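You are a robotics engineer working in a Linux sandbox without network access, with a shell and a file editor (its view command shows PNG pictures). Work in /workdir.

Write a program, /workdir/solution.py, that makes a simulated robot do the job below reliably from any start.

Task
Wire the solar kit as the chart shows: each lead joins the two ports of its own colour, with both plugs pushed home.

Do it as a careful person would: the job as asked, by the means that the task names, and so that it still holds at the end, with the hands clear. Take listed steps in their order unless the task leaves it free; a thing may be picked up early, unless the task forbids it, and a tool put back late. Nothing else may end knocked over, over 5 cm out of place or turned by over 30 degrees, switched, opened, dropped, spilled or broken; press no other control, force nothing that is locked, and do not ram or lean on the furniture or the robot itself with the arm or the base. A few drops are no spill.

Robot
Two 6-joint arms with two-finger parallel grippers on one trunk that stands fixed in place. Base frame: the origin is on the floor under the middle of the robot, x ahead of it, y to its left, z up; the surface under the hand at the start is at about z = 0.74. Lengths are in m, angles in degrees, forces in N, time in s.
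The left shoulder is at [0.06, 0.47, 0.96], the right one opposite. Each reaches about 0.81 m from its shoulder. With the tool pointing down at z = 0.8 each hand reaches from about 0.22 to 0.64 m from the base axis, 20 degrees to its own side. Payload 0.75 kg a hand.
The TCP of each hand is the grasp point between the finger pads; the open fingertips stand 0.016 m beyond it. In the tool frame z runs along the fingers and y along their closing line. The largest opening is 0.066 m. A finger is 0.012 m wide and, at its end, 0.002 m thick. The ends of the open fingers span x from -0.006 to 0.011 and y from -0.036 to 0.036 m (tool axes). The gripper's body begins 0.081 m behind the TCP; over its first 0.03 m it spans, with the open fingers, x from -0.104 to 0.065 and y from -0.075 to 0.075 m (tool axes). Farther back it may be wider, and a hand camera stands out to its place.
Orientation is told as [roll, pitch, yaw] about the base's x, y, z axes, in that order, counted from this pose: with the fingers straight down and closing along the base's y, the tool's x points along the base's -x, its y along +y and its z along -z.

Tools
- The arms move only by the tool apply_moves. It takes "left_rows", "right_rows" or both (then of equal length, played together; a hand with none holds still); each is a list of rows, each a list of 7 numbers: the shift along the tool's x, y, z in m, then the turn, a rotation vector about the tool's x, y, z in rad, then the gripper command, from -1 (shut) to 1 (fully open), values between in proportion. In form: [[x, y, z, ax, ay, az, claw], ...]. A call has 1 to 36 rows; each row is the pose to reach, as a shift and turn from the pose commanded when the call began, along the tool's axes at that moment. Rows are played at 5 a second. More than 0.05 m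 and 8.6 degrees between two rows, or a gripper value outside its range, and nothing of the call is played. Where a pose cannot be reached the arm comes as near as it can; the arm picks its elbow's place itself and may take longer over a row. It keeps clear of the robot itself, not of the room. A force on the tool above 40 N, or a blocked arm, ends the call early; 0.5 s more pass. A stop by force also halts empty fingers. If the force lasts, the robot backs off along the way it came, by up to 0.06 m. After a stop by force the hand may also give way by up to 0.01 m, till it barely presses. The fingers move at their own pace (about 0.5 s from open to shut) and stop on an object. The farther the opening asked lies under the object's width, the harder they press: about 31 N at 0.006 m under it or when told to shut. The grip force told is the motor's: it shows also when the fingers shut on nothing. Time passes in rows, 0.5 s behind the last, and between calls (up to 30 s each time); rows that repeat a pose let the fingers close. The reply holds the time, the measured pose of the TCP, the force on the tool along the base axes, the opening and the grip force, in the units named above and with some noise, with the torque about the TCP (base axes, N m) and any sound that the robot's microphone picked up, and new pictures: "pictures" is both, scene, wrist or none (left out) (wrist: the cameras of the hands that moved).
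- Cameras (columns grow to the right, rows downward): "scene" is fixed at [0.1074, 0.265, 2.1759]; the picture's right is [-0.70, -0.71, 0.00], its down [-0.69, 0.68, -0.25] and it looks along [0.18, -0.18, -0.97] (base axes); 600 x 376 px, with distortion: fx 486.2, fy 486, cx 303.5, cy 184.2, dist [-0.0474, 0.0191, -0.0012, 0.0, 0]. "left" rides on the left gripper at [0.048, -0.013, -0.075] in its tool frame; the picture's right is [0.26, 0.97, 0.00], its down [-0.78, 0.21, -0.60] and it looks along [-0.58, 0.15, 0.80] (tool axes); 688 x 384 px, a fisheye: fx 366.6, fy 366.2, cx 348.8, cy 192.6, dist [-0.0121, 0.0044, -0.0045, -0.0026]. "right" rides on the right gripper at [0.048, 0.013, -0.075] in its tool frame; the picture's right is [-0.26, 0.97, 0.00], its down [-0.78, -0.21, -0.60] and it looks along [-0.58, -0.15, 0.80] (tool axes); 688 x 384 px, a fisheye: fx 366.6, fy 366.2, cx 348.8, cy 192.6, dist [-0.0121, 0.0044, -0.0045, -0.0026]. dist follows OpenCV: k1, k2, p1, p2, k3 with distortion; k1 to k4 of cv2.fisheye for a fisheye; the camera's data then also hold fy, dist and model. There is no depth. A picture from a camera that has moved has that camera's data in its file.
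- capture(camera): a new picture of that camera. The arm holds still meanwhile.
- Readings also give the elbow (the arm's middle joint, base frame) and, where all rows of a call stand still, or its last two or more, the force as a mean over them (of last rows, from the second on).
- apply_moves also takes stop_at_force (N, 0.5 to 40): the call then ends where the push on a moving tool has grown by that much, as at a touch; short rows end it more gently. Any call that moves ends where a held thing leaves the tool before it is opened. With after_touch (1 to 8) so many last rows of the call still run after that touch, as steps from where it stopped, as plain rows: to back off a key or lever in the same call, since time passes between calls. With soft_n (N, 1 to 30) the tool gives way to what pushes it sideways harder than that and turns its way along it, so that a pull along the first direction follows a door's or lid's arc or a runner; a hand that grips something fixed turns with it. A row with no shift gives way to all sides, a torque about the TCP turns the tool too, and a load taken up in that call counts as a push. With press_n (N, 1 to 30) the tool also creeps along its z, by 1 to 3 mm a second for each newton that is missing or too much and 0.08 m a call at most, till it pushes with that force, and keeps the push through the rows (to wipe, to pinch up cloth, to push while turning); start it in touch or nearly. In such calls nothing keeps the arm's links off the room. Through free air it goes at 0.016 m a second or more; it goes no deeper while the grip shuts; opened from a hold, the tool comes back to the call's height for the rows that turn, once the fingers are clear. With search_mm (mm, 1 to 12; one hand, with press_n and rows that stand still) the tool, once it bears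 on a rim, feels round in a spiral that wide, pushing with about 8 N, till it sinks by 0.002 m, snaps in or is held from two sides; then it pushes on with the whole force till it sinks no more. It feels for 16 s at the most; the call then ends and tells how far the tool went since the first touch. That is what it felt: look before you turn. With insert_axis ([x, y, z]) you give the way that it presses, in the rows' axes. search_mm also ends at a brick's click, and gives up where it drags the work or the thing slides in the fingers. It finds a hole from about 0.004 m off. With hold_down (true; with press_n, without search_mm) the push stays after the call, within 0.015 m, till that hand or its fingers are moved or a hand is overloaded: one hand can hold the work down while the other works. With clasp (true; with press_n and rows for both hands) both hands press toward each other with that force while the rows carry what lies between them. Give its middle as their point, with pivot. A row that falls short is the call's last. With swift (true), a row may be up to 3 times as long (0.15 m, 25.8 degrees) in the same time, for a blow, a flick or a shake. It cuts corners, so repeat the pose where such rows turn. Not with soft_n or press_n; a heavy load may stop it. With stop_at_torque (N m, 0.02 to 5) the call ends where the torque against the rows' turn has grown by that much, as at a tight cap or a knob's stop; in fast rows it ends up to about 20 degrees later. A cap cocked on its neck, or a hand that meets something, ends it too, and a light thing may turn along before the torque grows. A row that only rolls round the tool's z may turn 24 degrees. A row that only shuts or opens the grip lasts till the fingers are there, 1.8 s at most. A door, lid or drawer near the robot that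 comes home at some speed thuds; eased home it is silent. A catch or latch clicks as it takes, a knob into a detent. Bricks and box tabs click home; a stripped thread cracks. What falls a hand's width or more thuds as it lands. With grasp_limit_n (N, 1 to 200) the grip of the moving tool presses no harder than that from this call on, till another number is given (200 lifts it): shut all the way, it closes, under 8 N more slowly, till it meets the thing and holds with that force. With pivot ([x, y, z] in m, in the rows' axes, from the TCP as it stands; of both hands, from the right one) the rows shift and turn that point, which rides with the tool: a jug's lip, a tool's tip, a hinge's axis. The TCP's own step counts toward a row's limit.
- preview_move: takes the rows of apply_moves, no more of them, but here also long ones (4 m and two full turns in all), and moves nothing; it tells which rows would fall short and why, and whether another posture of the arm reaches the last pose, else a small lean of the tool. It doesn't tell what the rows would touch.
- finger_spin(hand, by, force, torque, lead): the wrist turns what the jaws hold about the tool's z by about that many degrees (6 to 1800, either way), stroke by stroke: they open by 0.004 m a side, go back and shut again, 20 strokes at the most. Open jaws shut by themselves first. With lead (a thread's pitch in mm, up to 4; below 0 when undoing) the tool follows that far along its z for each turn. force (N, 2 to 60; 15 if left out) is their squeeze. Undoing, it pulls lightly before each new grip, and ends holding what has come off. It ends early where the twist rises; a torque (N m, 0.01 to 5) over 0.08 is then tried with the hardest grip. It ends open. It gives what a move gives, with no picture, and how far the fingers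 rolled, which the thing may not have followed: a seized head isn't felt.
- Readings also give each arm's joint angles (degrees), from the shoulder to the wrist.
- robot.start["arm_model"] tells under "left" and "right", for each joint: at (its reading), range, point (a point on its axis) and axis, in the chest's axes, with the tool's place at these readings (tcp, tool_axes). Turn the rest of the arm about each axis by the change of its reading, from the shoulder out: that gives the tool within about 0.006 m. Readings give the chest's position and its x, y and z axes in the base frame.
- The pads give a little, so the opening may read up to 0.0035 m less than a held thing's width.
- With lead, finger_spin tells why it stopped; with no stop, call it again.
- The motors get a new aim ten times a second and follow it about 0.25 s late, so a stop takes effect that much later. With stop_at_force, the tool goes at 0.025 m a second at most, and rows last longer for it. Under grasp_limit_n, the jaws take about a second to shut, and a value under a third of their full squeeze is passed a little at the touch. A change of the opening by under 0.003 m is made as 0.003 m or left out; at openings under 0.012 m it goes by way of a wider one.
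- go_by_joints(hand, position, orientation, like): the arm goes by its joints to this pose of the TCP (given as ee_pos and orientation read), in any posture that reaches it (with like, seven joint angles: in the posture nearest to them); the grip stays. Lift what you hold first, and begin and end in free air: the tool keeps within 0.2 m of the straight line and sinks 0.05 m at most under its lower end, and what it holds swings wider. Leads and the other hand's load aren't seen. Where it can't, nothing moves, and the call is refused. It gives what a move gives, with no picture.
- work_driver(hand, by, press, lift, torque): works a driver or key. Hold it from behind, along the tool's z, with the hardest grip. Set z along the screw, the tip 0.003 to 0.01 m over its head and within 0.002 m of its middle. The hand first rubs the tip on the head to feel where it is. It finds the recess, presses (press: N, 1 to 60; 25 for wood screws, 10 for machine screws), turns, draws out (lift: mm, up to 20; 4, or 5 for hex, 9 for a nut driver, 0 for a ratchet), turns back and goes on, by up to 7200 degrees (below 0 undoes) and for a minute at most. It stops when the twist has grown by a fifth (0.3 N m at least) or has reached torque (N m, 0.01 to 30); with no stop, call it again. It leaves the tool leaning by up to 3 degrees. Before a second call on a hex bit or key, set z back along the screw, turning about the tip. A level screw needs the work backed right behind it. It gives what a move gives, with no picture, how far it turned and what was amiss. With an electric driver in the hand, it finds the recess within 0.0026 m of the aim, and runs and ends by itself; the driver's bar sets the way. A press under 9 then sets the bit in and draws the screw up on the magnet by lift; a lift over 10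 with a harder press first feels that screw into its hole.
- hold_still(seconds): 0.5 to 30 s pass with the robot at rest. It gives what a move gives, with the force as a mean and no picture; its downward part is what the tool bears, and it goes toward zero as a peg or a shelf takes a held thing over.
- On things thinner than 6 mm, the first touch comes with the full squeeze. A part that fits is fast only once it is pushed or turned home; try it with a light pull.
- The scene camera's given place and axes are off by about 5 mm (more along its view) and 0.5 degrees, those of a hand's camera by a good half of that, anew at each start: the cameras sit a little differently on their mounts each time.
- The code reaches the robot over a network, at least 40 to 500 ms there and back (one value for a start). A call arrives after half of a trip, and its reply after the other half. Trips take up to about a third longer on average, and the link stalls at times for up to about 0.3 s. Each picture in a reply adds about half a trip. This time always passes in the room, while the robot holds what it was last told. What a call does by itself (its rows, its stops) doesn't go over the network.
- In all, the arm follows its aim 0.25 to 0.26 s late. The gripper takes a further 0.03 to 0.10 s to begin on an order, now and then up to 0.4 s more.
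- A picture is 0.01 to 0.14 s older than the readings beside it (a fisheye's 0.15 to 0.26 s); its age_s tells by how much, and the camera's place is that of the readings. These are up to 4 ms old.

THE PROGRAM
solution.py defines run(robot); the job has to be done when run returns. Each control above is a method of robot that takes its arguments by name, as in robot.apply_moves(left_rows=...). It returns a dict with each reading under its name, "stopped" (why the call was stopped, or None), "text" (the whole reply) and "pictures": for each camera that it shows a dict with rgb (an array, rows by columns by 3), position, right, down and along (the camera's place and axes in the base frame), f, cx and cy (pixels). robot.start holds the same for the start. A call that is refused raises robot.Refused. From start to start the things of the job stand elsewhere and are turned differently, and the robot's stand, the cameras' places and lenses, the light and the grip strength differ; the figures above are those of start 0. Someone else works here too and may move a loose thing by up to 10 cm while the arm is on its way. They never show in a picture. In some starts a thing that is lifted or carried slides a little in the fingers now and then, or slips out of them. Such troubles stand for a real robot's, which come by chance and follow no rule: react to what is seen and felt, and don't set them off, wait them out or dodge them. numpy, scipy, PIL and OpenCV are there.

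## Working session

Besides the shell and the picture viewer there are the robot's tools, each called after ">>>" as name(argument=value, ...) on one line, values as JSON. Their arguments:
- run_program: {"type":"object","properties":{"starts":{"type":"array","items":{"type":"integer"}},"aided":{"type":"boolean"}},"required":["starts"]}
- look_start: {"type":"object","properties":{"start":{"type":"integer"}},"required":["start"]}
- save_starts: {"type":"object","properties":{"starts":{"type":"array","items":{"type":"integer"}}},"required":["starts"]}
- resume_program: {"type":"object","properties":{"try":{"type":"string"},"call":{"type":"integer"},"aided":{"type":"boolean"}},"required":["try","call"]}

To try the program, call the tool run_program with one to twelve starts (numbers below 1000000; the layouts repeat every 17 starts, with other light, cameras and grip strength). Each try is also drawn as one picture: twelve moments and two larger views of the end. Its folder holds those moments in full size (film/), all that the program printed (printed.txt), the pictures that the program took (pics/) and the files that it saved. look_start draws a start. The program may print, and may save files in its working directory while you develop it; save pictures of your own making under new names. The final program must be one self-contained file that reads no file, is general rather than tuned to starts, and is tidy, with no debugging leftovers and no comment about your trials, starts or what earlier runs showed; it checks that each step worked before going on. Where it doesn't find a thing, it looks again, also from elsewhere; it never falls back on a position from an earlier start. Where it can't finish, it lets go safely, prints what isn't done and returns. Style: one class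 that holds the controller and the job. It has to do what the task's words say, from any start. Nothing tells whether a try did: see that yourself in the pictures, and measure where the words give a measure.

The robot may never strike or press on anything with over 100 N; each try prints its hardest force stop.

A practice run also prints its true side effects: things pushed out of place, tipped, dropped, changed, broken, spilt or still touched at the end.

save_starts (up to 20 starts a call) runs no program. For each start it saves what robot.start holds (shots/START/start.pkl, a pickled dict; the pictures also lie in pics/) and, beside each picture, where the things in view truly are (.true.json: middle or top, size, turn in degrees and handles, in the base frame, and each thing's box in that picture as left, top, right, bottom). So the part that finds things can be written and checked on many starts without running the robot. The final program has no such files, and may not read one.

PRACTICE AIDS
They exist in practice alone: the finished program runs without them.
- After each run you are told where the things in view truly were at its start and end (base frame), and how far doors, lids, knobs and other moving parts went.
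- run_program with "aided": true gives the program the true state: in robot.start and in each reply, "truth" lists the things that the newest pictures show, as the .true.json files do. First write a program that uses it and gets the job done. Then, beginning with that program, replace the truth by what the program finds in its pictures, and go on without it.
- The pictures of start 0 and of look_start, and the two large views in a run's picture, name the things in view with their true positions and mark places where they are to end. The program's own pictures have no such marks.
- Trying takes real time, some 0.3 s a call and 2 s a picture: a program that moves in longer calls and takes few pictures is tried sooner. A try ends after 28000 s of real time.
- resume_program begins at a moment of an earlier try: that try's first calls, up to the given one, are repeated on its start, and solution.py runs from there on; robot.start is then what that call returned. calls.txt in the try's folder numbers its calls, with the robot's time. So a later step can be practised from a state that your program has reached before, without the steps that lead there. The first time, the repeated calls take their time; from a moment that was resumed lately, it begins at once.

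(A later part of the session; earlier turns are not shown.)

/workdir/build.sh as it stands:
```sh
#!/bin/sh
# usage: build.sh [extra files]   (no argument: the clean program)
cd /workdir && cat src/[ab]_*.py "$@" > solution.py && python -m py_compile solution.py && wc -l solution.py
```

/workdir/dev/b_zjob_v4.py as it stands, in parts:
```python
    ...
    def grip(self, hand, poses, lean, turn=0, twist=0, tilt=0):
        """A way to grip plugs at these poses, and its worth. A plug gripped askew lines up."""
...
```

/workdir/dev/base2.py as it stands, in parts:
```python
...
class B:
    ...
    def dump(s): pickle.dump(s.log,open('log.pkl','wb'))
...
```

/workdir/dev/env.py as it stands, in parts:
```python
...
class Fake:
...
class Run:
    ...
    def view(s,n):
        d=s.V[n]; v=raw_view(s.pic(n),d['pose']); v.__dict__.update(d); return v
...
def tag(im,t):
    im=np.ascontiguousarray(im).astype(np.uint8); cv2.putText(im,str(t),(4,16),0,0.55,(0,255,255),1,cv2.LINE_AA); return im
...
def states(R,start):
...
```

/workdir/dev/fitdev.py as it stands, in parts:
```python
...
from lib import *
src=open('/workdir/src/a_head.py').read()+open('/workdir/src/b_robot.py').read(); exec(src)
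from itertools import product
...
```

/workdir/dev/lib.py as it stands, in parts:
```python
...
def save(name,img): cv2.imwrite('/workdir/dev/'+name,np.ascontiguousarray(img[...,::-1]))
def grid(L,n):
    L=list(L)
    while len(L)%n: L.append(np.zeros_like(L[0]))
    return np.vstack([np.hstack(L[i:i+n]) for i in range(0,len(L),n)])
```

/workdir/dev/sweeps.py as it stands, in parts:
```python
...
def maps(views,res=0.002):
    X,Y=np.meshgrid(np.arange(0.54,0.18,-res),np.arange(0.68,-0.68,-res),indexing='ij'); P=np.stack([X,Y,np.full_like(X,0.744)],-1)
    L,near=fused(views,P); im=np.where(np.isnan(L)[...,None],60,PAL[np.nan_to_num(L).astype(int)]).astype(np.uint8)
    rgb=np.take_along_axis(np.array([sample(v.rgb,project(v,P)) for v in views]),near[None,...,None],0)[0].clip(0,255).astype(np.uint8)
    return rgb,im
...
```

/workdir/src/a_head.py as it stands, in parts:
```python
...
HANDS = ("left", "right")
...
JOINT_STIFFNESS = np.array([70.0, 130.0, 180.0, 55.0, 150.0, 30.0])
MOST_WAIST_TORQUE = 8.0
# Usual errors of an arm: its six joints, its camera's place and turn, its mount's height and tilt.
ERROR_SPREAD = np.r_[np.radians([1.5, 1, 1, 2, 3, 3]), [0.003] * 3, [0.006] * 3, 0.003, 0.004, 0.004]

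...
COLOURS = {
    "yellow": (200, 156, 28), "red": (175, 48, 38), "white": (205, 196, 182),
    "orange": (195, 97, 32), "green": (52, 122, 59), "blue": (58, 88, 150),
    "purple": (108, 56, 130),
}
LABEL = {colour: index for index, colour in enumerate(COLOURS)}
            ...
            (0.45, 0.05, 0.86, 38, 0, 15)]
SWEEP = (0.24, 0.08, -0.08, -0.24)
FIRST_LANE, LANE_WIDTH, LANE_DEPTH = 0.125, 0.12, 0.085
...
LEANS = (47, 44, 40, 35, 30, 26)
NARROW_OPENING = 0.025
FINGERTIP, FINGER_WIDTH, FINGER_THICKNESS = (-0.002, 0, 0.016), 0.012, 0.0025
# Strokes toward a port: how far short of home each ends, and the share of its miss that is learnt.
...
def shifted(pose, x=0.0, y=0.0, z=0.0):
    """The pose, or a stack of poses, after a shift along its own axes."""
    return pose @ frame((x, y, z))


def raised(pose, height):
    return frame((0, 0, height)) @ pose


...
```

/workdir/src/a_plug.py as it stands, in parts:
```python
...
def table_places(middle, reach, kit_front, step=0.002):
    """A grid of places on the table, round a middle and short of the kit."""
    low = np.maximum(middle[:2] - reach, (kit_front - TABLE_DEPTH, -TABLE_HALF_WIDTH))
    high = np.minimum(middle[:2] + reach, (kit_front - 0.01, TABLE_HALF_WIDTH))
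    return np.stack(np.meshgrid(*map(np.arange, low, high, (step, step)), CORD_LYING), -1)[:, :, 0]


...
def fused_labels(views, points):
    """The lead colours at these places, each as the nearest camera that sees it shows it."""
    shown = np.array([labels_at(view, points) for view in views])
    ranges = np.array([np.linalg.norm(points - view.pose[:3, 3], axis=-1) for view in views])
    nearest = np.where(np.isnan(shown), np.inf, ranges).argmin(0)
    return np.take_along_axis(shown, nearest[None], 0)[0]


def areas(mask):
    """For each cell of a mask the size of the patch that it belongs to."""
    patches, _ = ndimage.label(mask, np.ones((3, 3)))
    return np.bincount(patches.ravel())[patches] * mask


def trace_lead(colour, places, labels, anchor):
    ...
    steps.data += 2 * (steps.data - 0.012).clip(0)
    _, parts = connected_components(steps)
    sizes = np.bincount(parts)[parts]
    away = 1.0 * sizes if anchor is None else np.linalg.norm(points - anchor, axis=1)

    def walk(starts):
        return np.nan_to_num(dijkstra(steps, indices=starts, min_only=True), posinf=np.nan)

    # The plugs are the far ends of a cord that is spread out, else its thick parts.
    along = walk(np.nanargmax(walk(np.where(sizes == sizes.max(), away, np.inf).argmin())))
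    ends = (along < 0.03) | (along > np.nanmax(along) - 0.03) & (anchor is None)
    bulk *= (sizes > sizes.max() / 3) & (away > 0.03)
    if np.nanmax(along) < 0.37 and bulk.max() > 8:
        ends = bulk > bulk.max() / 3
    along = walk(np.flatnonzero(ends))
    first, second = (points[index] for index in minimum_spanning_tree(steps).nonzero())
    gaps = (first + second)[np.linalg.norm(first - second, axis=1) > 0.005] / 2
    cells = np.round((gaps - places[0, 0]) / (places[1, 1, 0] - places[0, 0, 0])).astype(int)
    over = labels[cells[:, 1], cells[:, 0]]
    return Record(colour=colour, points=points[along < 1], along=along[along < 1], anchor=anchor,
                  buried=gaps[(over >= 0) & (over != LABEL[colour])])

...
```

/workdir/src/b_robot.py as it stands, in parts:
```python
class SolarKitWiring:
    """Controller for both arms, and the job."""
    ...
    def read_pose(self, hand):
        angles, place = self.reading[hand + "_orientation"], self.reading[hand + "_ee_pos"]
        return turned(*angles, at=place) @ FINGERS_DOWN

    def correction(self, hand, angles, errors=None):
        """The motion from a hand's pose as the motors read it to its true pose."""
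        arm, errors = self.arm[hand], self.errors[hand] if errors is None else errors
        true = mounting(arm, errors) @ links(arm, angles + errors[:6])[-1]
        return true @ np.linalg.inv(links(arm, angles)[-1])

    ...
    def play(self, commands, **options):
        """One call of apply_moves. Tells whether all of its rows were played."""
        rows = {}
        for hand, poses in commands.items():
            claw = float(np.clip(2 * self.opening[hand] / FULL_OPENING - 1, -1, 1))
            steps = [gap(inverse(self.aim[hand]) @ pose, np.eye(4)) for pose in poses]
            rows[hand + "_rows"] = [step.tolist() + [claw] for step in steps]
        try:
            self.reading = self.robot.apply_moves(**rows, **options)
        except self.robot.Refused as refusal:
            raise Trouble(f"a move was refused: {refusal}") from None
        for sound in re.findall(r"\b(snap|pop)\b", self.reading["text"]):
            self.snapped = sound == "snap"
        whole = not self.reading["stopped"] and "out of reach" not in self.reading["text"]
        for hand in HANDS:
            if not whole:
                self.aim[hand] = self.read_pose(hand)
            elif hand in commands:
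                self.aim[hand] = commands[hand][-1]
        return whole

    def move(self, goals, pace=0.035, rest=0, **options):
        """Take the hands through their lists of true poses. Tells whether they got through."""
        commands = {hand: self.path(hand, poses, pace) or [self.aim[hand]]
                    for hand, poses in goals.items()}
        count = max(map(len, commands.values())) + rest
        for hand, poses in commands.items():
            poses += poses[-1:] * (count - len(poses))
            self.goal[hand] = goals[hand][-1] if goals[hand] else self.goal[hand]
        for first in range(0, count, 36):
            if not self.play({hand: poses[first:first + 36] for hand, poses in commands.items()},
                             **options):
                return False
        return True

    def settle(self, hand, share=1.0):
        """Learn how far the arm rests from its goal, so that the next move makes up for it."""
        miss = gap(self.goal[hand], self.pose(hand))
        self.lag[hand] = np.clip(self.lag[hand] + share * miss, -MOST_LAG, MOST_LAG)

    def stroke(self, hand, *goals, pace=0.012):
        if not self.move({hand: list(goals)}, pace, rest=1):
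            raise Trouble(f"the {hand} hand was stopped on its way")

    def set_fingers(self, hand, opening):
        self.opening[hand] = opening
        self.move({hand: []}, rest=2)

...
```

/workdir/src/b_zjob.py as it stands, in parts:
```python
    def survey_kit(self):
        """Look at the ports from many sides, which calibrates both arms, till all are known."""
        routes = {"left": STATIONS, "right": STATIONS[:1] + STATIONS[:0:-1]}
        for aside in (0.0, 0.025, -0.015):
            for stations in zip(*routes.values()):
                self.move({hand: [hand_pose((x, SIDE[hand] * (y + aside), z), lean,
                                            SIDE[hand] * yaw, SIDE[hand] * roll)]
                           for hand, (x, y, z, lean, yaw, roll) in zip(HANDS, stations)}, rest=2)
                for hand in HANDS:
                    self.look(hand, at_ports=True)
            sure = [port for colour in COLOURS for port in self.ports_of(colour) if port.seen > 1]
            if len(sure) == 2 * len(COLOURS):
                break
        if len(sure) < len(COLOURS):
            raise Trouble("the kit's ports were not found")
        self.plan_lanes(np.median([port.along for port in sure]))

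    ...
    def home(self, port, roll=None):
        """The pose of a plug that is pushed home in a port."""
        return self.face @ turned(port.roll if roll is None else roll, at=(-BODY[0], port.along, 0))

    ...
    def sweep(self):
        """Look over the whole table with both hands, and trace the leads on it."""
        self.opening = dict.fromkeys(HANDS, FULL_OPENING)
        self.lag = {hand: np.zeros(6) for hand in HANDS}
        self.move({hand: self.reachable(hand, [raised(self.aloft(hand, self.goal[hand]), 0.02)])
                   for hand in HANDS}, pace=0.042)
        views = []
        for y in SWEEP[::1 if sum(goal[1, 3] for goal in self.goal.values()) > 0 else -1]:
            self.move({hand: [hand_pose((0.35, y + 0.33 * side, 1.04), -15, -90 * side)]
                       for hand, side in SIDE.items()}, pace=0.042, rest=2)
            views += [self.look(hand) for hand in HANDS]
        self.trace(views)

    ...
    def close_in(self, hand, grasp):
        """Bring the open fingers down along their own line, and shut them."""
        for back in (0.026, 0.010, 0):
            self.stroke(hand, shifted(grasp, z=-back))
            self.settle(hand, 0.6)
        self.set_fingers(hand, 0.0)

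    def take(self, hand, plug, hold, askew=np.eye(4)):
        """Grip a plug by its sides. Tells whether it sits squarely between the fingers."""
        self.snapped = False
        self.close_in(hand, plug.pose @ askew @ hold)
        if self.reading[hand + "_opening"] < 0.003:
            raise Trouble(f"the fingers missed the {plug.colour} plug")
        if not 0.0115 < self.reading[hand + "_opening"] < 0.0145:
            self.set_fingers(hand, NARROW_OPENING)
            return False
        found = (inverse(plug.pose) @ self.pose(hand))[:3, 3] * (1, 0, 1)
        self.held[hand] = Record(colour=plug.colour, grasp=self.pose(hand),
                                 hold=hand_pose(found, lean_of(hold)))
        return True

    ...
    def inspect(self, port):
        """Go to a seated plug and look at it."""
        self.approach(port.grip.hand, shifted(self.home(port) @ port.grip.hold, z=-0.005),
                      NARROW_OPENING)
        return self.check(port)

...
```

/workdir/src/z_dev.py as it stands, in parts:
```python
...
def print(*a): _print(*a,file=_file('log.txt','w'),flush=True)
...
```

```bash
cd /workdir && python - <<'E'
import re
p='src/b_robot.py'; s=open(p).read()
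old=s[s.index('        whole = not self.reading["stopped"]'):s.index('    def move(self')]
new='''        for hand in HANDS:
            if self.reading["stopped"]:
                self.aim[hand] = self.read_pose(hand)
            elif hand in commands:
                self.aim[hand] = commands[hand][-1]
        return not self.reading["stopped"] and "out of reach" not in self.reading["text"]

'''
s=s.replace(old,new); open(p,'w').write(s)
p='src/a_head.py'; s=open(p).read()
s=s.replace('SWEEP = (0.24, 0.08, -0.08, -0.24)','SWEEP = (0.28, 0.09, -0.09, -0.28)')
s=s.replace('MOST_WAIST_TORQUE = 8.0\n','MOST_WAIST_TORQUE = 8.0\nUPWARD_STIFFNESS = 10000.0\n')
open(p,'w').write(s)
p='src/b_zjob.py'; s=open(p).read()
s=s.replace('y + 0.33 * side','y + 0.34 * side')
old=s[s.index('        """Bring the open fingers down along'):s.index('    def take(self')]
new='''        """Bring the open fingers down along their own line, ease off the table, and shut them."""
        for back in (0.026, 0.010, 0):
            before = self.reading[hand + "_force"][2]
            self.stroke(hand, shifted(grasp, z=-back))
            self.settle(hand, 0.6)
        load = self.reading[hand + "_force"][2] - before
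        if load > 6:
            self.play({hand: [raised(self.aim[hand], load / UPWARD_STIFFNESS)] * 2})
        self.set_fingers(hand, 0.0)

'''
s=s.replace(old,new); open(p,'w').write(s)
E
cat dev/sweeps.py; cat > dev/t.py <<'E'
exec(open('/workdir/dev/env.py').read())
out=[]
for d in sorted(glob.glob('/workdir/runs/01[789]_start*')):
    name=d.split('/')[-1]
    try: R=Run(name)
    except Exception as e: print(name,e); continue
    if name+'' != R.dir.split('/')[-1]: continue
    cache={}
    for e in R.log['events']:
        if e['kind']!='sweep': continue
        views=[R.view(n) for n in e['views']]
        places=table_places(np.zeros(2),1.0,views[0].face[0,3]); labels=fused_labels(views,places)
        out.append(dict(run=name,n=e['n'],face=views[0].face,labels=labels.astype(np.float16),seated=views[0].seated))
    print(name,len(out),flush=True)
pickle.dump(out,open('/workdir/dev/maps.pkl','wb'))
E
time python dev/t.py
```

```text
exec(open('/workdir/dev/env.py').read())
def fused(views, points, what=labels_at):
    shown = np.array([labels_at(view, points) for view in views])
    far = np.array([np.linalg.norm(points - view.pose[:3, 3], axis=-1) for view in views])
    nearest = np.where(np.isnan(shown), np.inf, far).argmin(0)
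    return np.take_along_axis(shown, nearest[None], 0)[0], nearest
PAL=np.array(list(COLOURS.values())+[(0,0,0)],np.uint8)
def maps(views,res=0.002):
    X,Y=np.meshgrid(np.arange(0.54,0.18,-res),np.arange(0.68,-0.68,-res),indexing='ij'); P=np.stack([X,Y,np.full_like(X,0.744)],-1)
    L,near=fused(views,P); im=np.where(np.isnan(L)[...,None],60,PAL[np.nan_to_num(L).astype(int)]).astype(np.uint8)
    rgb=np.take_along_axis(np.array([sample(v.rgb,project(v,P)) for v in views]),near[None,...,None],0)[0].clip(0,255).astype(np.uint8)
    return rgb,im
if __name__=='__main__':
    out=[]
    for name in sys.argv[1:]:
        R=Run(name); views=[R.view(n) for n in [n for n in sorted(R.V) if R.V[n]["pose"][2,3]>1.08][-8:]]
        a,b=maps(views); out+=[tag(a,name),b]
    save('o.png',grid(out,2))
017_start11 0
017_start14 0
017_start26 0
017_start27 0
017_start29 0
017_start30 0
017_start32 0
017_start33 0
017_start36 0
017_start4 0
018_start11 21
018_start26 39
018_start32 59
018_start4 64
019_start11 79
019_start14 92
019_start26 105
019_start30 123
019_start32 141
019_start4 154
real	1m55.850s
user	1m54.783s
sys	0m1.086s
```

```bash
cd /workdir && cat > dev/t.py <<'E'
exec(open('/workdir/dev/env.py').read())
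M=pickle.load(open('/workdir/dev/maps.pkl','rb'))
import collections
st=collections.defaultdict(list)
for m in M:
    places=table_places(np.zeros(2),1.0,m['face'][0,3]); labels=m['labels'].astype(np.float32)
    for c in COLOURS:
        seated=[p for k,p in m['seated'] if k==c]
        if len(seated)==2: continue
        own=areas(labels==LABEL[c])>=10
        thick=ndimage.gaussian_filter(1.0*own,2.5)>0.7
        lab,n=ndimage.label(thick,np.ones((3,3))); sz=sorted(np.bincount(lab.ravel())[1:],reverse=True)
        st[c,len(seated)].append((sz+[0,0,0])[:3])
for k,v in sorted(st.items()):
    v=np.array(v); print(k,len(v)); 
    for i in range(3): print('   ',np.percentile(v[:,i],[0,2,5,10,25,50,75,90,98,100]).round())
E
python dev/t.py
```

```text
('blue', 0) 151
    [53. 55. 56. 57. 59. 61. 68. 72. 75. 76.]
    [30. 37. 38. 43. 52. 57. 62. 64. 71. 72.]
    [0. 0. 0. 0. 0. 0. 0. 0. 0. 0.]
('green', 0) 147
    [ 53.  56.  57.  58.  61.  65.  68.  70. 174. 202.]
    [ 0.  0. 31. 50. 55. 59. 62. 65. 68. 72.]
    [0. 0. 0. 0. 0. 0. 0. 0. 0. 7.]
('green', 1) 2
    [ 0.  1.  3.  6. 14. 29. 44. 52. 57. 58.]
    [0. 0. 0. 1. 2. 3. 4. 5. 6. 6.]
    [0. 0. 0. 0. 0. 0. 0. 0. 0. 0.]
('orange', 0) 147
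    [  3.  16.  54.  71.  81.  86.  91.  96. 144. 206.]
    [  0.   0.   2.  15.  66.  79.  84.  86.  90. 114.]
    [ 0.  0.  0.  0.  0.  0.  0.  0. 11. 19.]
('orange', 1) 2
    [90. 90. 90. 90. 91. 92. 94. 94. 95. 95.]
    [18. 18. 18. 18. 19. 20. 22. 22. 23. 23.]
    [0. 0. 0. 0. 0. 0. 0. 0. 0. 0.]
('purple', 0) 154
    [ 46.  54.  55.  57.  59.  64.  68.  73. 179. 187.]
    [ 0.  0.  0. 41. 51. 56. 59. 62. 64. 74.]
    [0. 0. 0. 0. 0. 0. 0. 0. 0. 0.]
('red', 0) 149
    [51. 53. 55. 56. 57. 60. 62. 66. 70. 73.]
    [27. 35. 38. 42. 50. 54. 58. 60. 62. 68.]
    [0. 0. 0. 0. 0. 0. 0. 0. 0. 0.]
('red', 1) 2
    [ 0.  1.  3.  6. 14. 28. 42. 50. 55. 56.]
    [0. 0. 0. 0. 0. 0. 0. 0. 0. 0.]
    [0. 0. 0. 0. 0. 0. 0. 0. 0. 0.]
('white', 0) 147
    [ 44.  53.  55.  57.  60.  64.  69.  74. 158. 164.]
    [ 0.  0.  0.  5. 41. 56. 62. 65. 70. 71.]
    [0. 0. 0. 0. 0. 0. 0. 0. 0. 0.]
('yellow', 0) 152
    [ 58.  66.  68.  69.  71.  74.  77.  80. 103. 170.]
    [ 0.  0.  0. 45. 60. 65. 68. 71. 73. 76.]
    [0. 0. 0. 0. 0. 0. 0. 0. 0. 1.]
```

```bash
cd /workdir && python - <<'E'
p='src/a_plug.py'; s=open(p).read()
s=s.replace("    # The plugs are the far ends of a cord that is spread out, else its thick parts.\n","    # The plugs are a lead's thick parts or, where these hardly show, the far ends of its cord.\n")
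s=s.replace("    if np.nanmax(along) < 0.37 and bulk.max() > 8:\n","    if bulk.max() > (25 if np.nanmax(along) > 0.37 else 8):\n")
open(p,'w').write(s)
E
awk '$1>=370 && $1<=446' runs/019_start11/log.txt | cut -c1-330; python - <<'E'
exec(open('/workdir/dev/env.py').read())
R=Run('019_start11')
ns=[n for n in sorted(R.V) if 375<n<440]
out=[tag(R.view(n).rgb,'%d %s'%(n,R.V[n]['caller'])) for n in ns]
save('o.png',grid(out,2))
E
```

```text
370            fit check orange 0.57 [0.2 0.1 0. ] [2.  0.2 0. ] true[ 2.  3. -0.] yaw+0 tilt89
370   654 WIRED orange
371   654 == ADVANCE orange 0
373   658   scan orange 0 [ 466. -112.] ora(466,-112,5)1.00/0.00
373   658 PICK right ora(466,-112,5)1.00/0.00 lean 44 twist 0 worth 20.5
375            fit pick orange 1.00 [0.9 0.1 0.3] [0.7 0.4 0.8] true[ 1.  4. -0.] yaw+0 tilt90
379   668      set_fingers r P[ 462. -110.  759.] miss[ 1.  -1.9  0.2] F[-5. -4.  4.] op 12.7 
379   668 INSERT right orange -3 roll 10 worth 10.5
381            fit measure_hold orange 0.90 [ 1.6  0.1 -0.5] [ 0.1 -0.7  0. ] true[-0.  4.  1.] yaw+0 tilt90
393   688      push 16.4(0.9,-0.2) 11.2(1.0,0.5) 9.9(0.4,0.5) 8.0(-0.2,-1.1) F7:5.4(-0.8,0.9)[21] F12:3.5(-1.0,0.3)[31] F16:2.2(-1.1,0.6)[24] F20:2.4(-0.1,0.3)[5]['stopped in row 3 (right hand): force 40 N '] F0:2.4(-0.1,0.2)[10]
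394   689      set_fingers r P[509.  -5. 794.] miss[ 0.8 -0.2  0.8] F[-3. -2.  0.] op 24.8 
396            fit check orange 0.59 [-5.  -1.5  0.4] [0.6 0.4 1.4] true[ 2.  4. -0.] yaw+3 tilt90
396   691 STARTED orange
397   691 == ADVANCE orange 1
397   691 AGAIN orange
399            fit check orange 0.65 [-4.2 -1.   0.3] [2.1 0.3 1.7] true[ 1.  3. -0.] yaw+2 tilt90
402   698      close_in r P[495.   3. 793.] miss[15.7 -8.6  1.2] F[2. 6. 1.] op 25.7 ['stopped in row 3 (right hand): force 40 N ']
403   698 == ADVANCE orange 2
403   698 AGAIN orange
405            fit check orange 0.63 [-10.6   1.4  -0.4] [-0.2  0.1 -0.7] true[ 9.  4. -8.] yaw-1 tilt113
409   706      set_fingers r P[508.  -5. 793.] miss[-0.2 -0.2  0.5] F[-8. -8.  7.] op 13.0 
414   713      push F7:6.9(-0.3,0.1)[28] F12:6.4(-0.6,-0.1)[22] F16:6.4(-0.7,-0.0)[28] F20:6.8(-0.2,-0.1)[5]['stopped in row 3 (right hand): force 40 N '] F0:6.7(-0.3,-0.1)[7]
419   722      DRAW F-12:7.1(0.1,-0.1)[13] F-20:7.5(0.2,-0.1)[21] F-27:8.5(-0.1,-0.4)[34] F-33:16.1(-0.5,-5.9)[34]
419   722 INSERT right orange -3 roll 10 worth 10.5
421            fit measure_hold orange 0.82 [10.5  0.6 -0.1] [ -1.6 -20.4  -1.5] true[ 4.  3. -1.] yaw+4 tilt116
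433   741      push 16.2(0.3,-0.5) 12.2(-0.0,0.2) 11.1(0.4,-0.5) 10.6(1.2,-1.3) F7:10.2(1.1,-1.2)[13] F12:6.8(-0.3,0.1)[12] F16:5.9(-0.6,0.2)[40] F20:5.5(0.3,0.8)[9]['stopped in row 3 (right hand): force 40 N '] F0:5.6(0.2,0.8)[19]
437   748      DRAW F-12:5.9(0.5,0.4)[17] F-20:6.2(0.4,-0.1)[20] F-27:83.4(31.0,-40.9)[15]
439            fit measure_hold orange 0.98 [4.4 0.3 1.7] [ -2.8 -10.7  -0.7] true[1. 4. 0.] yaw+2 tilt106
439   750 PUT BACK right
443   758      set_fingers r P[ 463. -109.  763.] miss[-1.3 -1.3 -0. ] F[-4. -5.  4.] op 24.8 
445   760 == ADVANCE orange 3
445   760 REARRANGE orange False
```

View /workdir/dev/o.png

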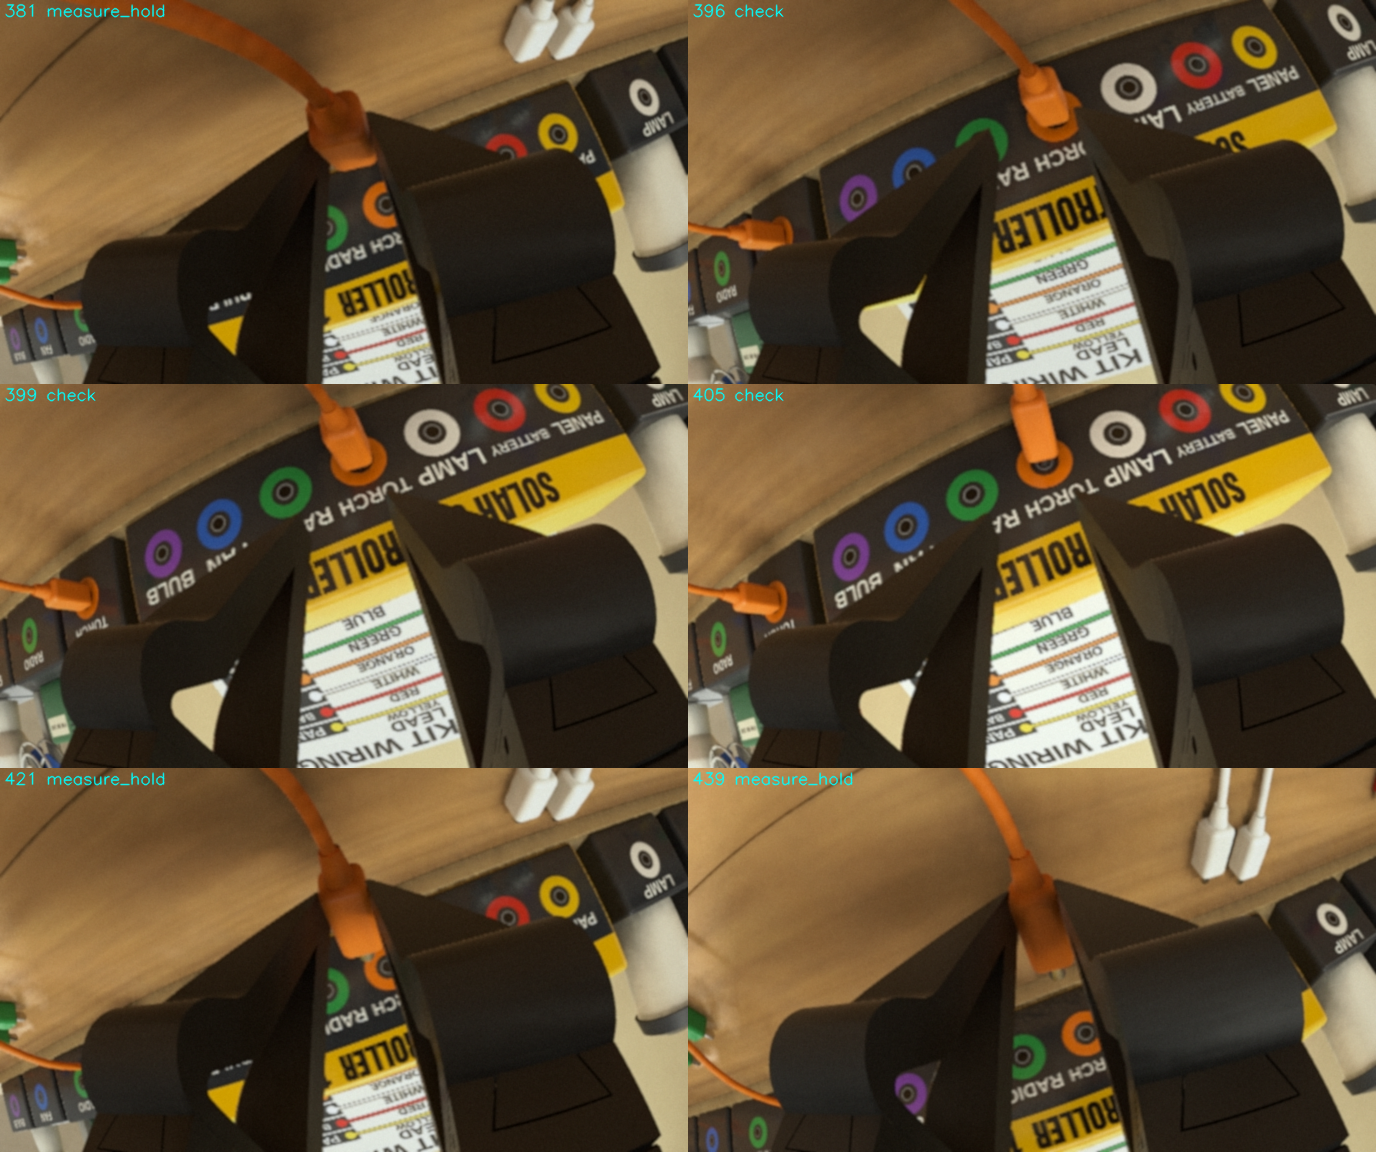

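```bash
cd /workdir && cat > dev/t.py <<'E'
exec(open('/workdir/dev/env.py').read())
R=Run('019_start11'); start=11
w=SolarKitWiring(Fake(start)); w.errors=R.log['end']['errors']; w.face=R.log['end']['face']
for s in states(R,start):
    if 392<s.n<410 and s.hand=='right':
        C=w.correction('right',s.q)
        print(s.n,s.rows,'aim',((C@s.aim)[:3,3]*1000).round(1),'tool',((C@s.tool)[:3,3]*1000).round(1),'q',np.degrees(s.q).round(1),'dq',np.degrees(s.dq).round(1),'F',s.W[:3])
E
python dev/t.py
```

```text
393 2 aim [509.6  -5.6 792.6] tool [509.8  -5.4 794.1] q [ 53.4  54.3  65.5 -48.2  36.8  93.9] dq [-0.   0.   0.3 -0.2 -0.4 -0.2] F [4.3 8.6 1.3]
394 3 aim [509.5  -5.6 792.5] tool [509.   -5.4 793.4] q [ 53.4  54.3  65.5 -47.8  36.7  93. ] dq [-0.   0.1  0.2 -0.5 -0.3  0.6] F [-2.7 -2.2  0.5]
395 5 aim [470.4 -11.6 831. ] tool [471.2 -13.9 821.1] q [ 56.3  46.   76.3 -50.4  37.5  97.5] dq [ 0.1 -1.  -0.   0.5  0.3 -0.1] F [ 9.9 14.2 -8. ]
398 5 aim [477.  -12.3 832.7] tool [478.  -17.2 837. ] q [ 55.5  44.4  76.  -49.1  37.7  96.2] dq [ 0.4  1.  -1.3  0.5  0.3 -0.1] F [ -8.5 -12.5   3.1]
400 4 aim [491.6  -3.7 808.3] tool [490.1  -5.3 812.4] q [ 55.1  50.   70.2 -48.6  37.6  95.5] dq [-0.1  0.8 -0.9  0.5 -0.1 -0.4] F [ -8.8 -12.5   3.6]
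401 3 aim [504.1  -3.6 797.3] tool [493.9   0.6 801.1] q [ 54.9  52.5  67.3 -47.5  37.4  93.8] dq [-1.1  1.  -1.  -0.  -0.6 -0.2] F [-16.8 -16.8   8.4]
402 3 aim [494.6   3.4 792.4] tool [494.6   3.4 792.4] q [ 55.   54.2  65.5 -46.4  37.8  92.3] dq [ 0. -0.  0.  0.  0. -0.] F [2.5 5.5 1.1]
404 7 aim [477.  -12.2 832.8] tool [477.5 -16.1 836.5] q [ 55.6  44.3  76.3 -49.3  37.4  96.9] dq [ 0.3  1.  -1.4  0.7  0.7 -0.8] F [-6.7 -9.9  3.6]
406 4 aim [489.3  -4.8 808.8] tool [487.4  -4.3 813.3] q [ 55.3  49.6  70.8 -48.8  37.2  95.6] dq [-0.1  0.9 -1.   0.5  0.7 -0.5] F [ -9.5 -14.3   4.1]
407 3 aim [501.6  -5.2 796.6] tool [500.8  -7.2 800.2] q [ 54.1  52.4  68.  -48.3  36.9  94.6] dq [ 0.1  0.9 -1.2  0.5  0.5 -0.5] F [ -8.2 -12.2   4.8]
408 2 aim [508.5  -3.7 789.8] tool [507.2  -3.5 793.7] q [ 53.7  54.3  65.4 -47.8  36.9  93.7] dq [-0.1  0.7 -0.7  0.3  0.2 -0.5] F [-10.1 -13.    3.6]
409 3 aim [508.4  -3.7 789.7] tool [507.8  -5.1 793.1] q [ 53.6  54.3  65.4 -47.5  37.   93.4] dq [ 0.   0.7 -0.7 -0.   0.  -0.3] F [-8.1 -8.2  6.6]
```

```bash
cd /workdir && python - <<'E'
p='src/a_head.py'; s=open(p).read()
s=s.replace('NARROW_OPENING = 0.025\n','NARROW_OPENING, PORT_OPENING = 0.025, 0.031\n')
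open(p,'w').write(s)
p='src/b_zjob.py'; s=open(p).read()
s=s.replace('''shifted(self.home(port) @ port.grip.hold, z=-0.005),
                      NARROW_OPENING)''','''shifted(self.home(port) @ port.grip.hold, z=-0.005),
                      PORT_OPENING)''')
open(p,'w').write(s)
E
./build.sh src/z_dev.py && cp solution.py dev/sol_020.py && df -h /workdir | tail -1 && du -sh runs
```

```text
1631 solution.py
/dev/vda        252G  5.4G   76G   7% /
3.6G	runs
```

>>> run_program(starts=[51,52,53,54,56,57], aided=true)

```text
start 51: the program ran to its end; ended at 182 s after 146 calls; force stops 1, the hardest at 40 N; side effects: none; picture: runs/020_start51/film.png
truly, at the start (base frame, m): yellow lead middle [0.362, 0.186, 0.743]; yellow plug middle [0.457, 0.273, 0.747], turned -61.0 degrees; yellow plug middle [0.486, 0.22, 0.747], turned -61.0 degrees; red lead middle [0.307, -0.151, 0.745]; red plug middle [0.422, -0.127, 0.747], turned -94.0 degrees; red plug middle [0.44, -0.184, 0.747], turned -94.0 degrees; white lead middle [0.336, -0.07, 0.744]; white plug middle [0.453, -0.014, 0.747], turned -77.0 degrees; white plug middle [0.464, -0.073, 0.747], turned -79.0 degrees; orange lead middle [0.27, -0.407, 0.743]; orange plug middle [0.39, -0.361, 0.747], turned -82.0 degrees; orange plug middle [0.398, -0.42, 0.747], turned -82.0 degrees; green lead middle [0.304, 0.423, 0.743]; green plug middle [0.432, 0.409, 0.747], turned -110.0 degrees; green plug middle [0.412, 0.353, 0.747], turned -110.0 degrees; blue lead middle [0.292, -0.232, 0.743]
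truly, at the end (base frame, m): yellow lead middle [0.362, 0.186, 0.743]; yellow plug middle [0.457, 0.273, 0.747], turned -61.0 degrees; yellow plug middle [0.486, 0.22, 0.747], turned -61.0 degrees; red lead middle [0.307, -0.15, 0.744]; red plug middle [0.422, -0.127, 0.747], turned -94.0 degrees; red plug middle [0.44, -0.184, 0.747], turned -94.0 degrees; white lead middle [0.336, -0.07, 0.744]; white plug middle [0.453, -0.014, 0.747], turned -77.0 degrees; white plug middle [0.464, -0.073, 0.747], turned -79.0 degrees; orange lead middle [0.4, -0.087, 0.763]; orange plug middle [0.519, 0.0, 0.781], turned -88.0 degrees; orange plug middle [0.519, -0.175, 0.783], turned -90.0 degrees; green lead middle [0.304, 0.423, 0.743]; green plug middle [0.432, 0.409, 0.747], turned -110.0 degrees; green plug middle [0.412, 0.353, 0.747], turned -110.0 degrees; blue lead middle [0.292, -0.232, 0.743]
wired 2 t 182 steps 18

start 52: the program ran to its end; ended at 77 s after 76 calls; force stops 0; side effects: none; picture: runs/020_start52/film.png
truly, at the start (base frame, m): yellow lead middle [0.327, 0.25, 0.743]; yellow plug middle [0.455, 0.249, 0.747], turned -104.0 degrees; yellow plug middle [0.44, 0.19, 0.747], turned -104.0 degrees; red lead middle [0.323, -0.188, 0.743]; red plug middle [0.412, -0.097, 0.747], turned -57.0 degrees; red plug middle [0.444, -0.147, 0.747], turned -57.0 degrees; white lead middle [0.362, 0.045, 0.746]; white plug middle [0.486, 0.023, 0.747], turned -113.0 degrees; white plug middle [0.463, -0.033, 0.747], turned -113.0 degrees; orange lead middle [0.294, -0.375, 0.743]; orange plug middle [0.421, -0.37, 0.747], turned -98.0 degrees; orange plug middle [0.411, -0.429, 0.747], turned -102.0 degrees; green lead middle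 [0.341, 0.4, 0.743]; green plug middle [0.469, 0.414, 0.747], turned -97.0 degrees; green plug middle [0.461, 0.354, 0.747], turned -97.0 degrees; blue lead middle [0.267, -0.282, 0.744]
truly, at the end (base frame, m): yellow lead middle [0.327, 0.25, 0.743]; yellow plug middle [0.455, 0.249, 0.747], turned -104.0 degrees; yellow plug middle [0.44, 0.19, 0.747], turned -104.0 degrees; red lead middle [0.323, -0.188, 0.743]; red plug middle [0.412, -0.097, 0.747], turned -57.0 degrees; red plug middle [0.444, -0.147, 0.747], turned -57.0 degrees; white lead middle [0.362, 0.045, 0.746]; white plug middle [0.486, 0.023, 0.747], turned -113.0 degrees; white plug middle [0.463, -0.033, 0.747], turned -113.0 degrees; orange lead middle [0.294, -0.375, 0.743]; orange plug middle [0.421, -0.37, 0.747], turned -98.0 degrees; orange plug middle [0.411, -0.429, 0.747], turned -102.0 degrees; green lead middle [0.341, 0.4, 0.743]; green plug middle [0.469, 0.414, 0.747], turned -97.0 degrees; green plug middle [0.461, 0.354, 0.747], turned -97.0 degrees; blue lead middle [0.267, -0.282, 0.744]
wired 0 t 76 steps 15

start 53: the program ran to its end; ended at 277 s after 205 calls; force stops 0; side effects: none; picture: runs/020_start53/film.png
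truly, at the start (base frame, m): yellow lead middle [0.34, 0.295, 0.744]; yellow plug middle [0.463, 0.278, 0.747], turned -108.0 degrees; yellow plug middle [0.449, 0.221, 0.747], turned -112.0 degrees; red lead middle [0.306, -0.159, 0.744]; red plug middle [0.429, -0.122, 0.747], turned -86.0 degrees; red plug middle [0.433, -0.182, 0.747], turned -86.0 degrees; white lead middle [0.348, -0.022, 0.743]; white plug middle [0.447, 0.049, 0.747], turned -67.0 degrees; white plug middle [0.461, 0.036, 0.747], turned -54.0 degrees; orange lead middle [0.305, -0.33, 0.743]; orange plug middle [0.431, -0.355, 0.747], turned -115.0 degrees; orange plug middle [0.406, -0.41, 0.747], turned -115.0 degrees; green lead middle [0.368, 0.384, 0.744]; green plug middle [0.492, 0.423, 0.747], turned -87.0 degrees; green plug middle [0.493, 0.363, 0.747], turned -89.0 degrees; blue lead middle [0.345, -0.208, 0.743]
truly, at the end (base frame, m): yellow lead middle [0.34, 0.295, 0.744]; yellow plug middle [0.463, 0.278, 0.747], turned -108.0 degrees; yellow plug middle [0.449, 0.221, 0.747], turned -112.0 degrees; red lead middle [0.306, -0.159, 0.744]; red plug middle [0.429, -0.122, 0.747], turned -86.0 degrees; red plug middle [0.433, -0.182, 0.747], turned -86.0 degrees; white lead middle [0.398, 0.112, 0.763]; white plug middle [0.519, 0.185, 0.783], turned -89.0 degrees; white plug middle [0.519, 0.036, 0.782], turned -90.0 degrees; orange lead middle [0.401, -0.089, 0.761]; orange plug middle [0.52, -0.001, 0.782], turned -88.0 degrees; orange plug middle [0.519, -0.175, 0.783], turned -90.0 degrees; green lead middle [0.368, 0.384, 0.744]; green plug middle [0.492, 0.423, 0.747], turned -87.0 degrees; green plug middle [0.493, 0.363, 0.747], turned -89.0 degrees; blue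 lead middle [0.345, -0.208, 0.743]
wired 4 t 276 steps 21

start 54: the program ran to its end; ended at 171 s after 137 calls; force stops 1, the hardest at 40 N; side effects: none; picture: runs/020_start54/film.png
truly, at the start (base frame, m): yellow lead middle [0.313, 0.209, 0.744]; yellow plug middle [0.406, 0.295, 0.747], turned -60.0 degrees; yellow plug middle [0.437, 0.245, 0.747], turned -65.0 degrees; red lead middle [0.364, -0.097, 0.744]; red plug middle [0.485, -0.073, 0.747], turned -94.0 degrees; red plug middle [0.492, -0.128, 0.747], turned -91.0 degrees; white lead middle [0.351, -0.022, 0.744]; white plug middle [0.461, 0.045, 0.747], turned -71.0 degrees; white plug middle [0.479, -0.012, 0.747], turned -72.0 degrees; orange lead middle [0.345, -0.382, 0.744]; orange plug middle [0.473, -0.388, 0.747], turned -107.0 degrees; orange plug middle [0.455, -0.445, 0.747], turned -107.0 degrees; green lead middle [0.311, 0.336, 0.743]; green plug middle [0.417, 0.407, 0.747], turned -70.0 degrees; green plug middle [0.438, 0.351, 0.747], turned -70.0 degrees; blue lead middle [0.35, -0.31, 0.744]
truly, at the end (base frame, m): yellow lead middle [0.313, 0.209, 0.744]; yellow plug middle [0.406, 0.295, 0.747], turned -60.0 degrees; yellow plug middle [0.437, 0.245, 0.747], turned -65.0 degrees; red lead middle [0.389, -0.012, 0.75]; red plug middle [0.512, 0.017, 0.752], turned -102.0 degrees; red plug middle [0.49, -0.125, 0.747], turned -118.0 degrees; white lead middle [0.398, 0.104, 0.763]; white plug middle [0.518, 0.185, 0.783], turned -89.0 degrees; white plug middle [0.519, 0.035, 0.782], turned -86.0 degrees; orange lead middle [0.345, -0.382, 0.744]; orange plug middle [0.473, -0.388, 0.747], turned -107.0 degrees; orange plug middle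 [0.455, -0.445, 0.747], turned -107.0 degrees; green lead middle [0.311, 0.336, 0.743]; green plug middle [0.417, 0.407, 0.747], turned -70.0 degrees; green plug middle [0.438, 0.351, 0.747], turned -70.0 degrees; blue lead middle [0.35, -0.31, 0.744]
wired 2 t 171 steps 18

start 56: the program ran to its end; ended at 460 s after 325 calls; force stops 22, the hardest at 40 N; side effects: none; picture: runs/020_start56/film.png
truly, at the start (base frame, m): yellow lead middle [0.297, 0.27, 0.744]; yellow plug middle [0.425, 0.283, 0.747], turned -97.0 degrees; yellow plug middle [0.416, 0.224, 0.747], turned -98.0 degrees; red lead middle [0.284, -0.059, 0.744]; red plug middle [0.421, -0.082, 0.747], turned -106.0 degrees; red plug middle [0.38, -0.124, 0.747], turned -108.0 degrees; white lead middle [0.339, -0.029, 0.743]; white plug middle [0.452, 0.028, 0.747], turned -75.0 degrees; white plug middle [0.466, -0.016, 0.747], turned -73.0 degrees; orange lead middle [0.313, -0.403, 0.743]; orange plug middle [0.429, -0.347, 0.747], turned -78.0 degrees; orange plug middle [0.442, -0.406, 0.747], turned -78.0 degrees; green lead middle [0.316, 0.352, 0.743]; green plug middle [0.414, 0.435, 0.747], turned -63.0 degrees; green plug middle [0.441, 0.381, 0.747], turned -63.0 degrees; blue lead middle [0.326, -0.294, 0.743]
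truly, at the end (base frame, m): yellow lead middle [0.297, 0.27, 0.744]; yellow plug middle [0.425, 0.283, 0.747], turned -97.0 degrees; yellow plug middle [0.416, 0.224, 0.747], turned -98.0 degrees; red lead middle [0.276, -0.053, 0.743]; red plug middle [0.402, -0.078, 0.747], turned -116.0 degrees; red plug middle [0.38, -0.124, 0.747], turned -108.0 degrees; white lead middle [0.399, 0.112, 0.763]; white plug middle [0.519, 0.185, 0.783], turned -89.0 degrees; white plug middle [0.519, 0.037, 0.783], turned -91.0 degrees; orange lead middle [0.364, -0.14, 0.746]; orange plug middle [0.48, 0.003, 0.747], turned -57.0 degrees; orange plug middle [0.414, -0.325, 0.748], turned -162.0 degrees; green lead middle [0.316, 0.352, 0.743]; green plug middle [0.414, 0.435, 0.747], turned -63.0 degrees; green plug middle [0.441, 0.381, 0.747], turned -63.0 degrees; blue lead middle [0.325, -0.293, 0.743]
wired 2 t 460 steps 18

start 57: the program ran to its end; ended at 338 s after 228 calls; force stops 2, the hardest at 40 N; side effects: none; picture: runs/020_start57/film.png
truly, at the start (base frame, m): yellow lead middle [0.357, 0.308, 0.743]; yellow plug middle [0.485, 0.304, 0.747], turned -105.0 degrees; yellow plug middle [0.47, 0.246, 0.747], turned -105.0 degrees; red lead middle [0.343, -0.178, 0.743]; red plug middle [0.444, -0.099, 0.747], turned -65.0 degrees; red plug middle [0.469, -0.153, 0.747], turned -65.0 degrees; white lead middle [0.3, 0.018, 0.743]; white plug middle [0.427, 0.036, 0.747], turned -93.0 degrees; white plug middle [0.423, -0.024, 0.747], turned -97.0 degrees; orange lead middle [0.328, -0.415, 0.743]; orange plug middle [0.441, -0.353, 0.747], turned -75.0 degrees; orange plug middle [0.457, -0.411, 0.747], turned -75.0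 degrees; green lead middle [0.317, 0.404, 0.743]; green plug middle [0.443, 0.432, 0.747], turned -91.0 degrees; green plug middle [0.442, 0.372, 0.747], turned -91.0 degrees; blue lead middle [0.295, -0.314, 0.743]
truly, at the end (base frame, m): yellow lead middle [0.357, 0.308, 0.743]; yellow plug middle [0.485, 0.304, 0.747], turned -105.0 degrees; yellow plug middle [0.47, 0.246, 0.747], turned -105.0 degrees; red lead middle [0.343, -0.178, 0.743]; red plug middle [0.444, -0.099, 0.747], turned -65.0 degrees; red plug middle [0.469, -0.153, 0.747], turned -65.0 degrees; white lead middle [0.399, 0.113, 0.762]; white plug middle [0.52, 0.185, 0.782], turned -90.0 degrees; white plug middle [0.519, 0.036, 0.782], turned -89.0 degrees; orange lead middle [0.448, -0.053, 0.76]; orange plug middle [0.519, -0.001, 0.782], turned -87.0 degrees; orange plug middle [0.52, -0.175, 0.782], turned -91.0 degrees; green lead middle [0.317, 0.404, 0.743]; green plug middle [0.443, 0.432, 0.747], turned -91.0 degrees; green plug middle [0.442, 0.372, 0.747], turned -91.0 degrees; blue lead middle [0.295, -0.314, 0.743]
wired 4 t 337 steps 21
```

```bash
cd /workdir && head -30 runs/020_start52/log.txt | cut -c1-260; echo; head -14 runs/020_start56/log.txt | cut -c1-260; grep -c "force" runs/020_start56/log.txt; grep "force" runs/020_start56/log.txt | cut -c1-200 | head -30
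```

```text
Sat Jan  2 01:23:06 2027
 21    28 CAL 44 [535.5   0.  782. ] 0.03 yel386/4 red278/5 whi186/2 yel109/4 red73/3 whi37/3 ora1/3 gre-35/2 blu-71/2 pur-107/2 ora-174/2 gre-254/4 blu-336/4 pur-410/4
the left hand cannot reach [0.3 0.1 1. ]
 23    30 == ADVANCE orange 0
 26    37   scan orange 0 [ 451. -124.] 
the right hand cannot reach [ 0.3 -0.1  1. ]
 28    38 == ADVANCE orange 1
 30    40   scan orange 0 [ 451. -124.] 
the right hand cannot reach [ 0.3 -0.1  1. ]
 32    41 == ADVANCE orange 2
 34    43   scan orange 0 [ 451. -124.] 
the right hand cannot reach [ 0.3 -0.1  1. ]
 36    44 == ADVANCE orange 3
 36    44 REARRANGE orange True
the right hand cannot reach [ 0.3 -0.1  1. ]
 38    45 == ADVANCE orange 4
 40    47   scan orange 0 [ 451. -124.] 
the right hand cannot reach [ 0.3 -0.1  1. ]
 42    48 == ADVANCE orange 5
 44    50   scan orange 0 [ 451. -124.] 
the right hand cannot reach [ 0.3 -0.1  1. ]
 46    52 == ADVANCE orange 6
 48    53   scan orange 0 [ 451. -124.] 
the right hand cannot reach [ 0.3 -0.1  1. ]
 50    54 == ADVANCE orange 7
 50    54 REARRANGE orange False
the right hand cannot reach [ 0.3 -0.1  1. ]
 52    56 == ADVANCE orange 8
 54    57   scan orange 0 [ 451. -124.] 
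the right hand cannot reach [ 0.3 -0.1  1. ]

Sat Jan  2 01:23:06 2027
 21    28 CAL 48 [536.7   0.  782. ] 0.60 yel391/4 red283/4 whi191/2 yel114/4 red78/3 whi42/3 ora6/4 gre-31/2 blu-66/3 pur-102/4 ora-170/2 gre-250/3 blu-332/6 pur-406/4
the left hand cannot reach [0.3 0.1 1. ]
 23    30 == ADVANCE orange 0
 26    37   scan orange 0 [ 434. -343.] ora(434,-343,13)0.99/0.00
 28    40   scan orange 0 [ 441. -373.] ora(447,-402,13)1.00/0.00 ora(434,-343,12)1.00/0.00
 28    40 PICK right ora(434,-343,12)1.00/0.00 lean 35 twist 0 worth 17.1
 30            fit pick orange 1.00 [0.8 0.7 0.1] [0.8 0.7 0.5] true[-6. -4. -0.] yaw-0 tilt90
 34    51      set_fingers r P[ 432. -344.  759.] miss[-0.8  0.5  0.2] F[-5. -3.  6.] op 13.0 
 34    51 INSERT right orange 6 roll 20 worth 9.0
 36            fit measure_hold orange 0.95 [ 1.5  0.4 -0.4] [-0.7  0.4  0.4] true[-4. -5.  0.] yaw-1 tilt90
 49    73      push 15.7(0.2,-0.9) 12.4(-1.0,-0.5) 9.3(1.1,0.2) 7.5(0.5,0.1) F7:6.1(1.1,-0.1)[27] F12:6.0(1.3,-0.4)[27] F16:3.9(0.8,-0.8)[28] F20:2.7(1.1,-1.3)[37] F23:2.1(0.3,-0.3)[10]['stopped in row 3 (right hand): force 40 N '] F0:2.1(0.4,-0.3)[12]
 50    75      set_fingers r P[514.   3. 794.] miss[ 0.1 -0.   0.1] F[ 2.  3. -0.] op 25.0 
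 52            fit check orange 0.80 [-4.6 -1.3  0.4] [0.2 0.5 2.6] true[-1. -5. -0.] yaw+1 tilt90
8
 49    73      push 15.7(0.2,-0.9) 12.4(-1.0,-0.5) 9.3(1.1,0.2) 7.5(0.5,0.1) F7:6.1(1.1,-0.1)[27] F12:6.0(1.3,-0.4)[27] F16:3.9(0.8,-0.8)[28] F20:2.7(1.1,-1.3)[37] F23:2.1(0.3,-0.3)[10]['stopped in ro
 64    92      push F7:4.1(0.7,-0.5)[34] F12:4.0(0.8,-0.8)[24] F16:2.3(1.0,-0.7)[28] F20:0.9(-0.0,-0.0)[6]['heard: snap', 'stopped in row 3 (right hand): force 40 N '] F0:0.9(0.1,0.0)[18]
 99   140      push F7:1.7(0.4,-0.3)[32] F12:1.5(0.8,-0.3)[32] F16:0.5(0.8,-0.4)[17] F20:0.3(1.1,-0.6)[29] F23:0.4(-0.2,0.4)[9]['stopped in row 2 (right hand): force 40 N '] F0:0.4(0.0,0.3)[24]
121   170      push F7:1.9(0.5,-0.2)[28] F12:1.8(0.5,-0.3)[30] F16:1.6(0.6,-0.4)[34] F20:1.0(0.9,-0.5)[32] F23:0.9(0.1,0.0)[9]['stopped in row 3 (right hand): force 40 N '] F0:0.8(0.3,-0.0)[29]
142   200      push F7:1.4(0.6,-0.5)[18] F12:1.2(0.8,-0.6)[31] F16:1.1(0.8,-0.7)[26] F20:1.1(-0.1,0.2)[10]['stopped in row 3 (right hand): force 40 N '] F0:1.1(0.1,-0.0)[32]
164   229      push F7:1.4(0.6,-0.6)[13] F12:1.3(0.8,-0.7)[31] F16:1.0(0.9,-0.8)[20] F20:0.7(0.9,-0.9)[30] F23:0.8(-0.1,-0.1)[10]['stopped in row 2 (right hand): force 40 N '] F0:0.9(-0.1,-0.1)[23]
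187   261      push F7:1.1(0.6,-0.5)[17] F12:1.0(0.7,-0.6)[23] F16:1.0(0.7,-0.7)[17] F20:0.8(0.8,-0.8)[25] F23:0.8(0.9,-0.9)[30] F26:0.9(-0.1,0.2)[9]['stopped in row 2 (right hand): force 40 N '] F0:0
211   293      push F7:0.5(0.2,-0.6)[9] F12:0.6(0.4,-0.7)[13] F16:0.3(0.6,-0.7)[19] F20:0.2(0.7,-0.8)[20] F23:0.2(0.8,-0.9)[30] F26:-0.7(0.9,-0.9)[38] F29:-0.3(-0.1,0.3)[9]['stopped in row 2 (right ha
```

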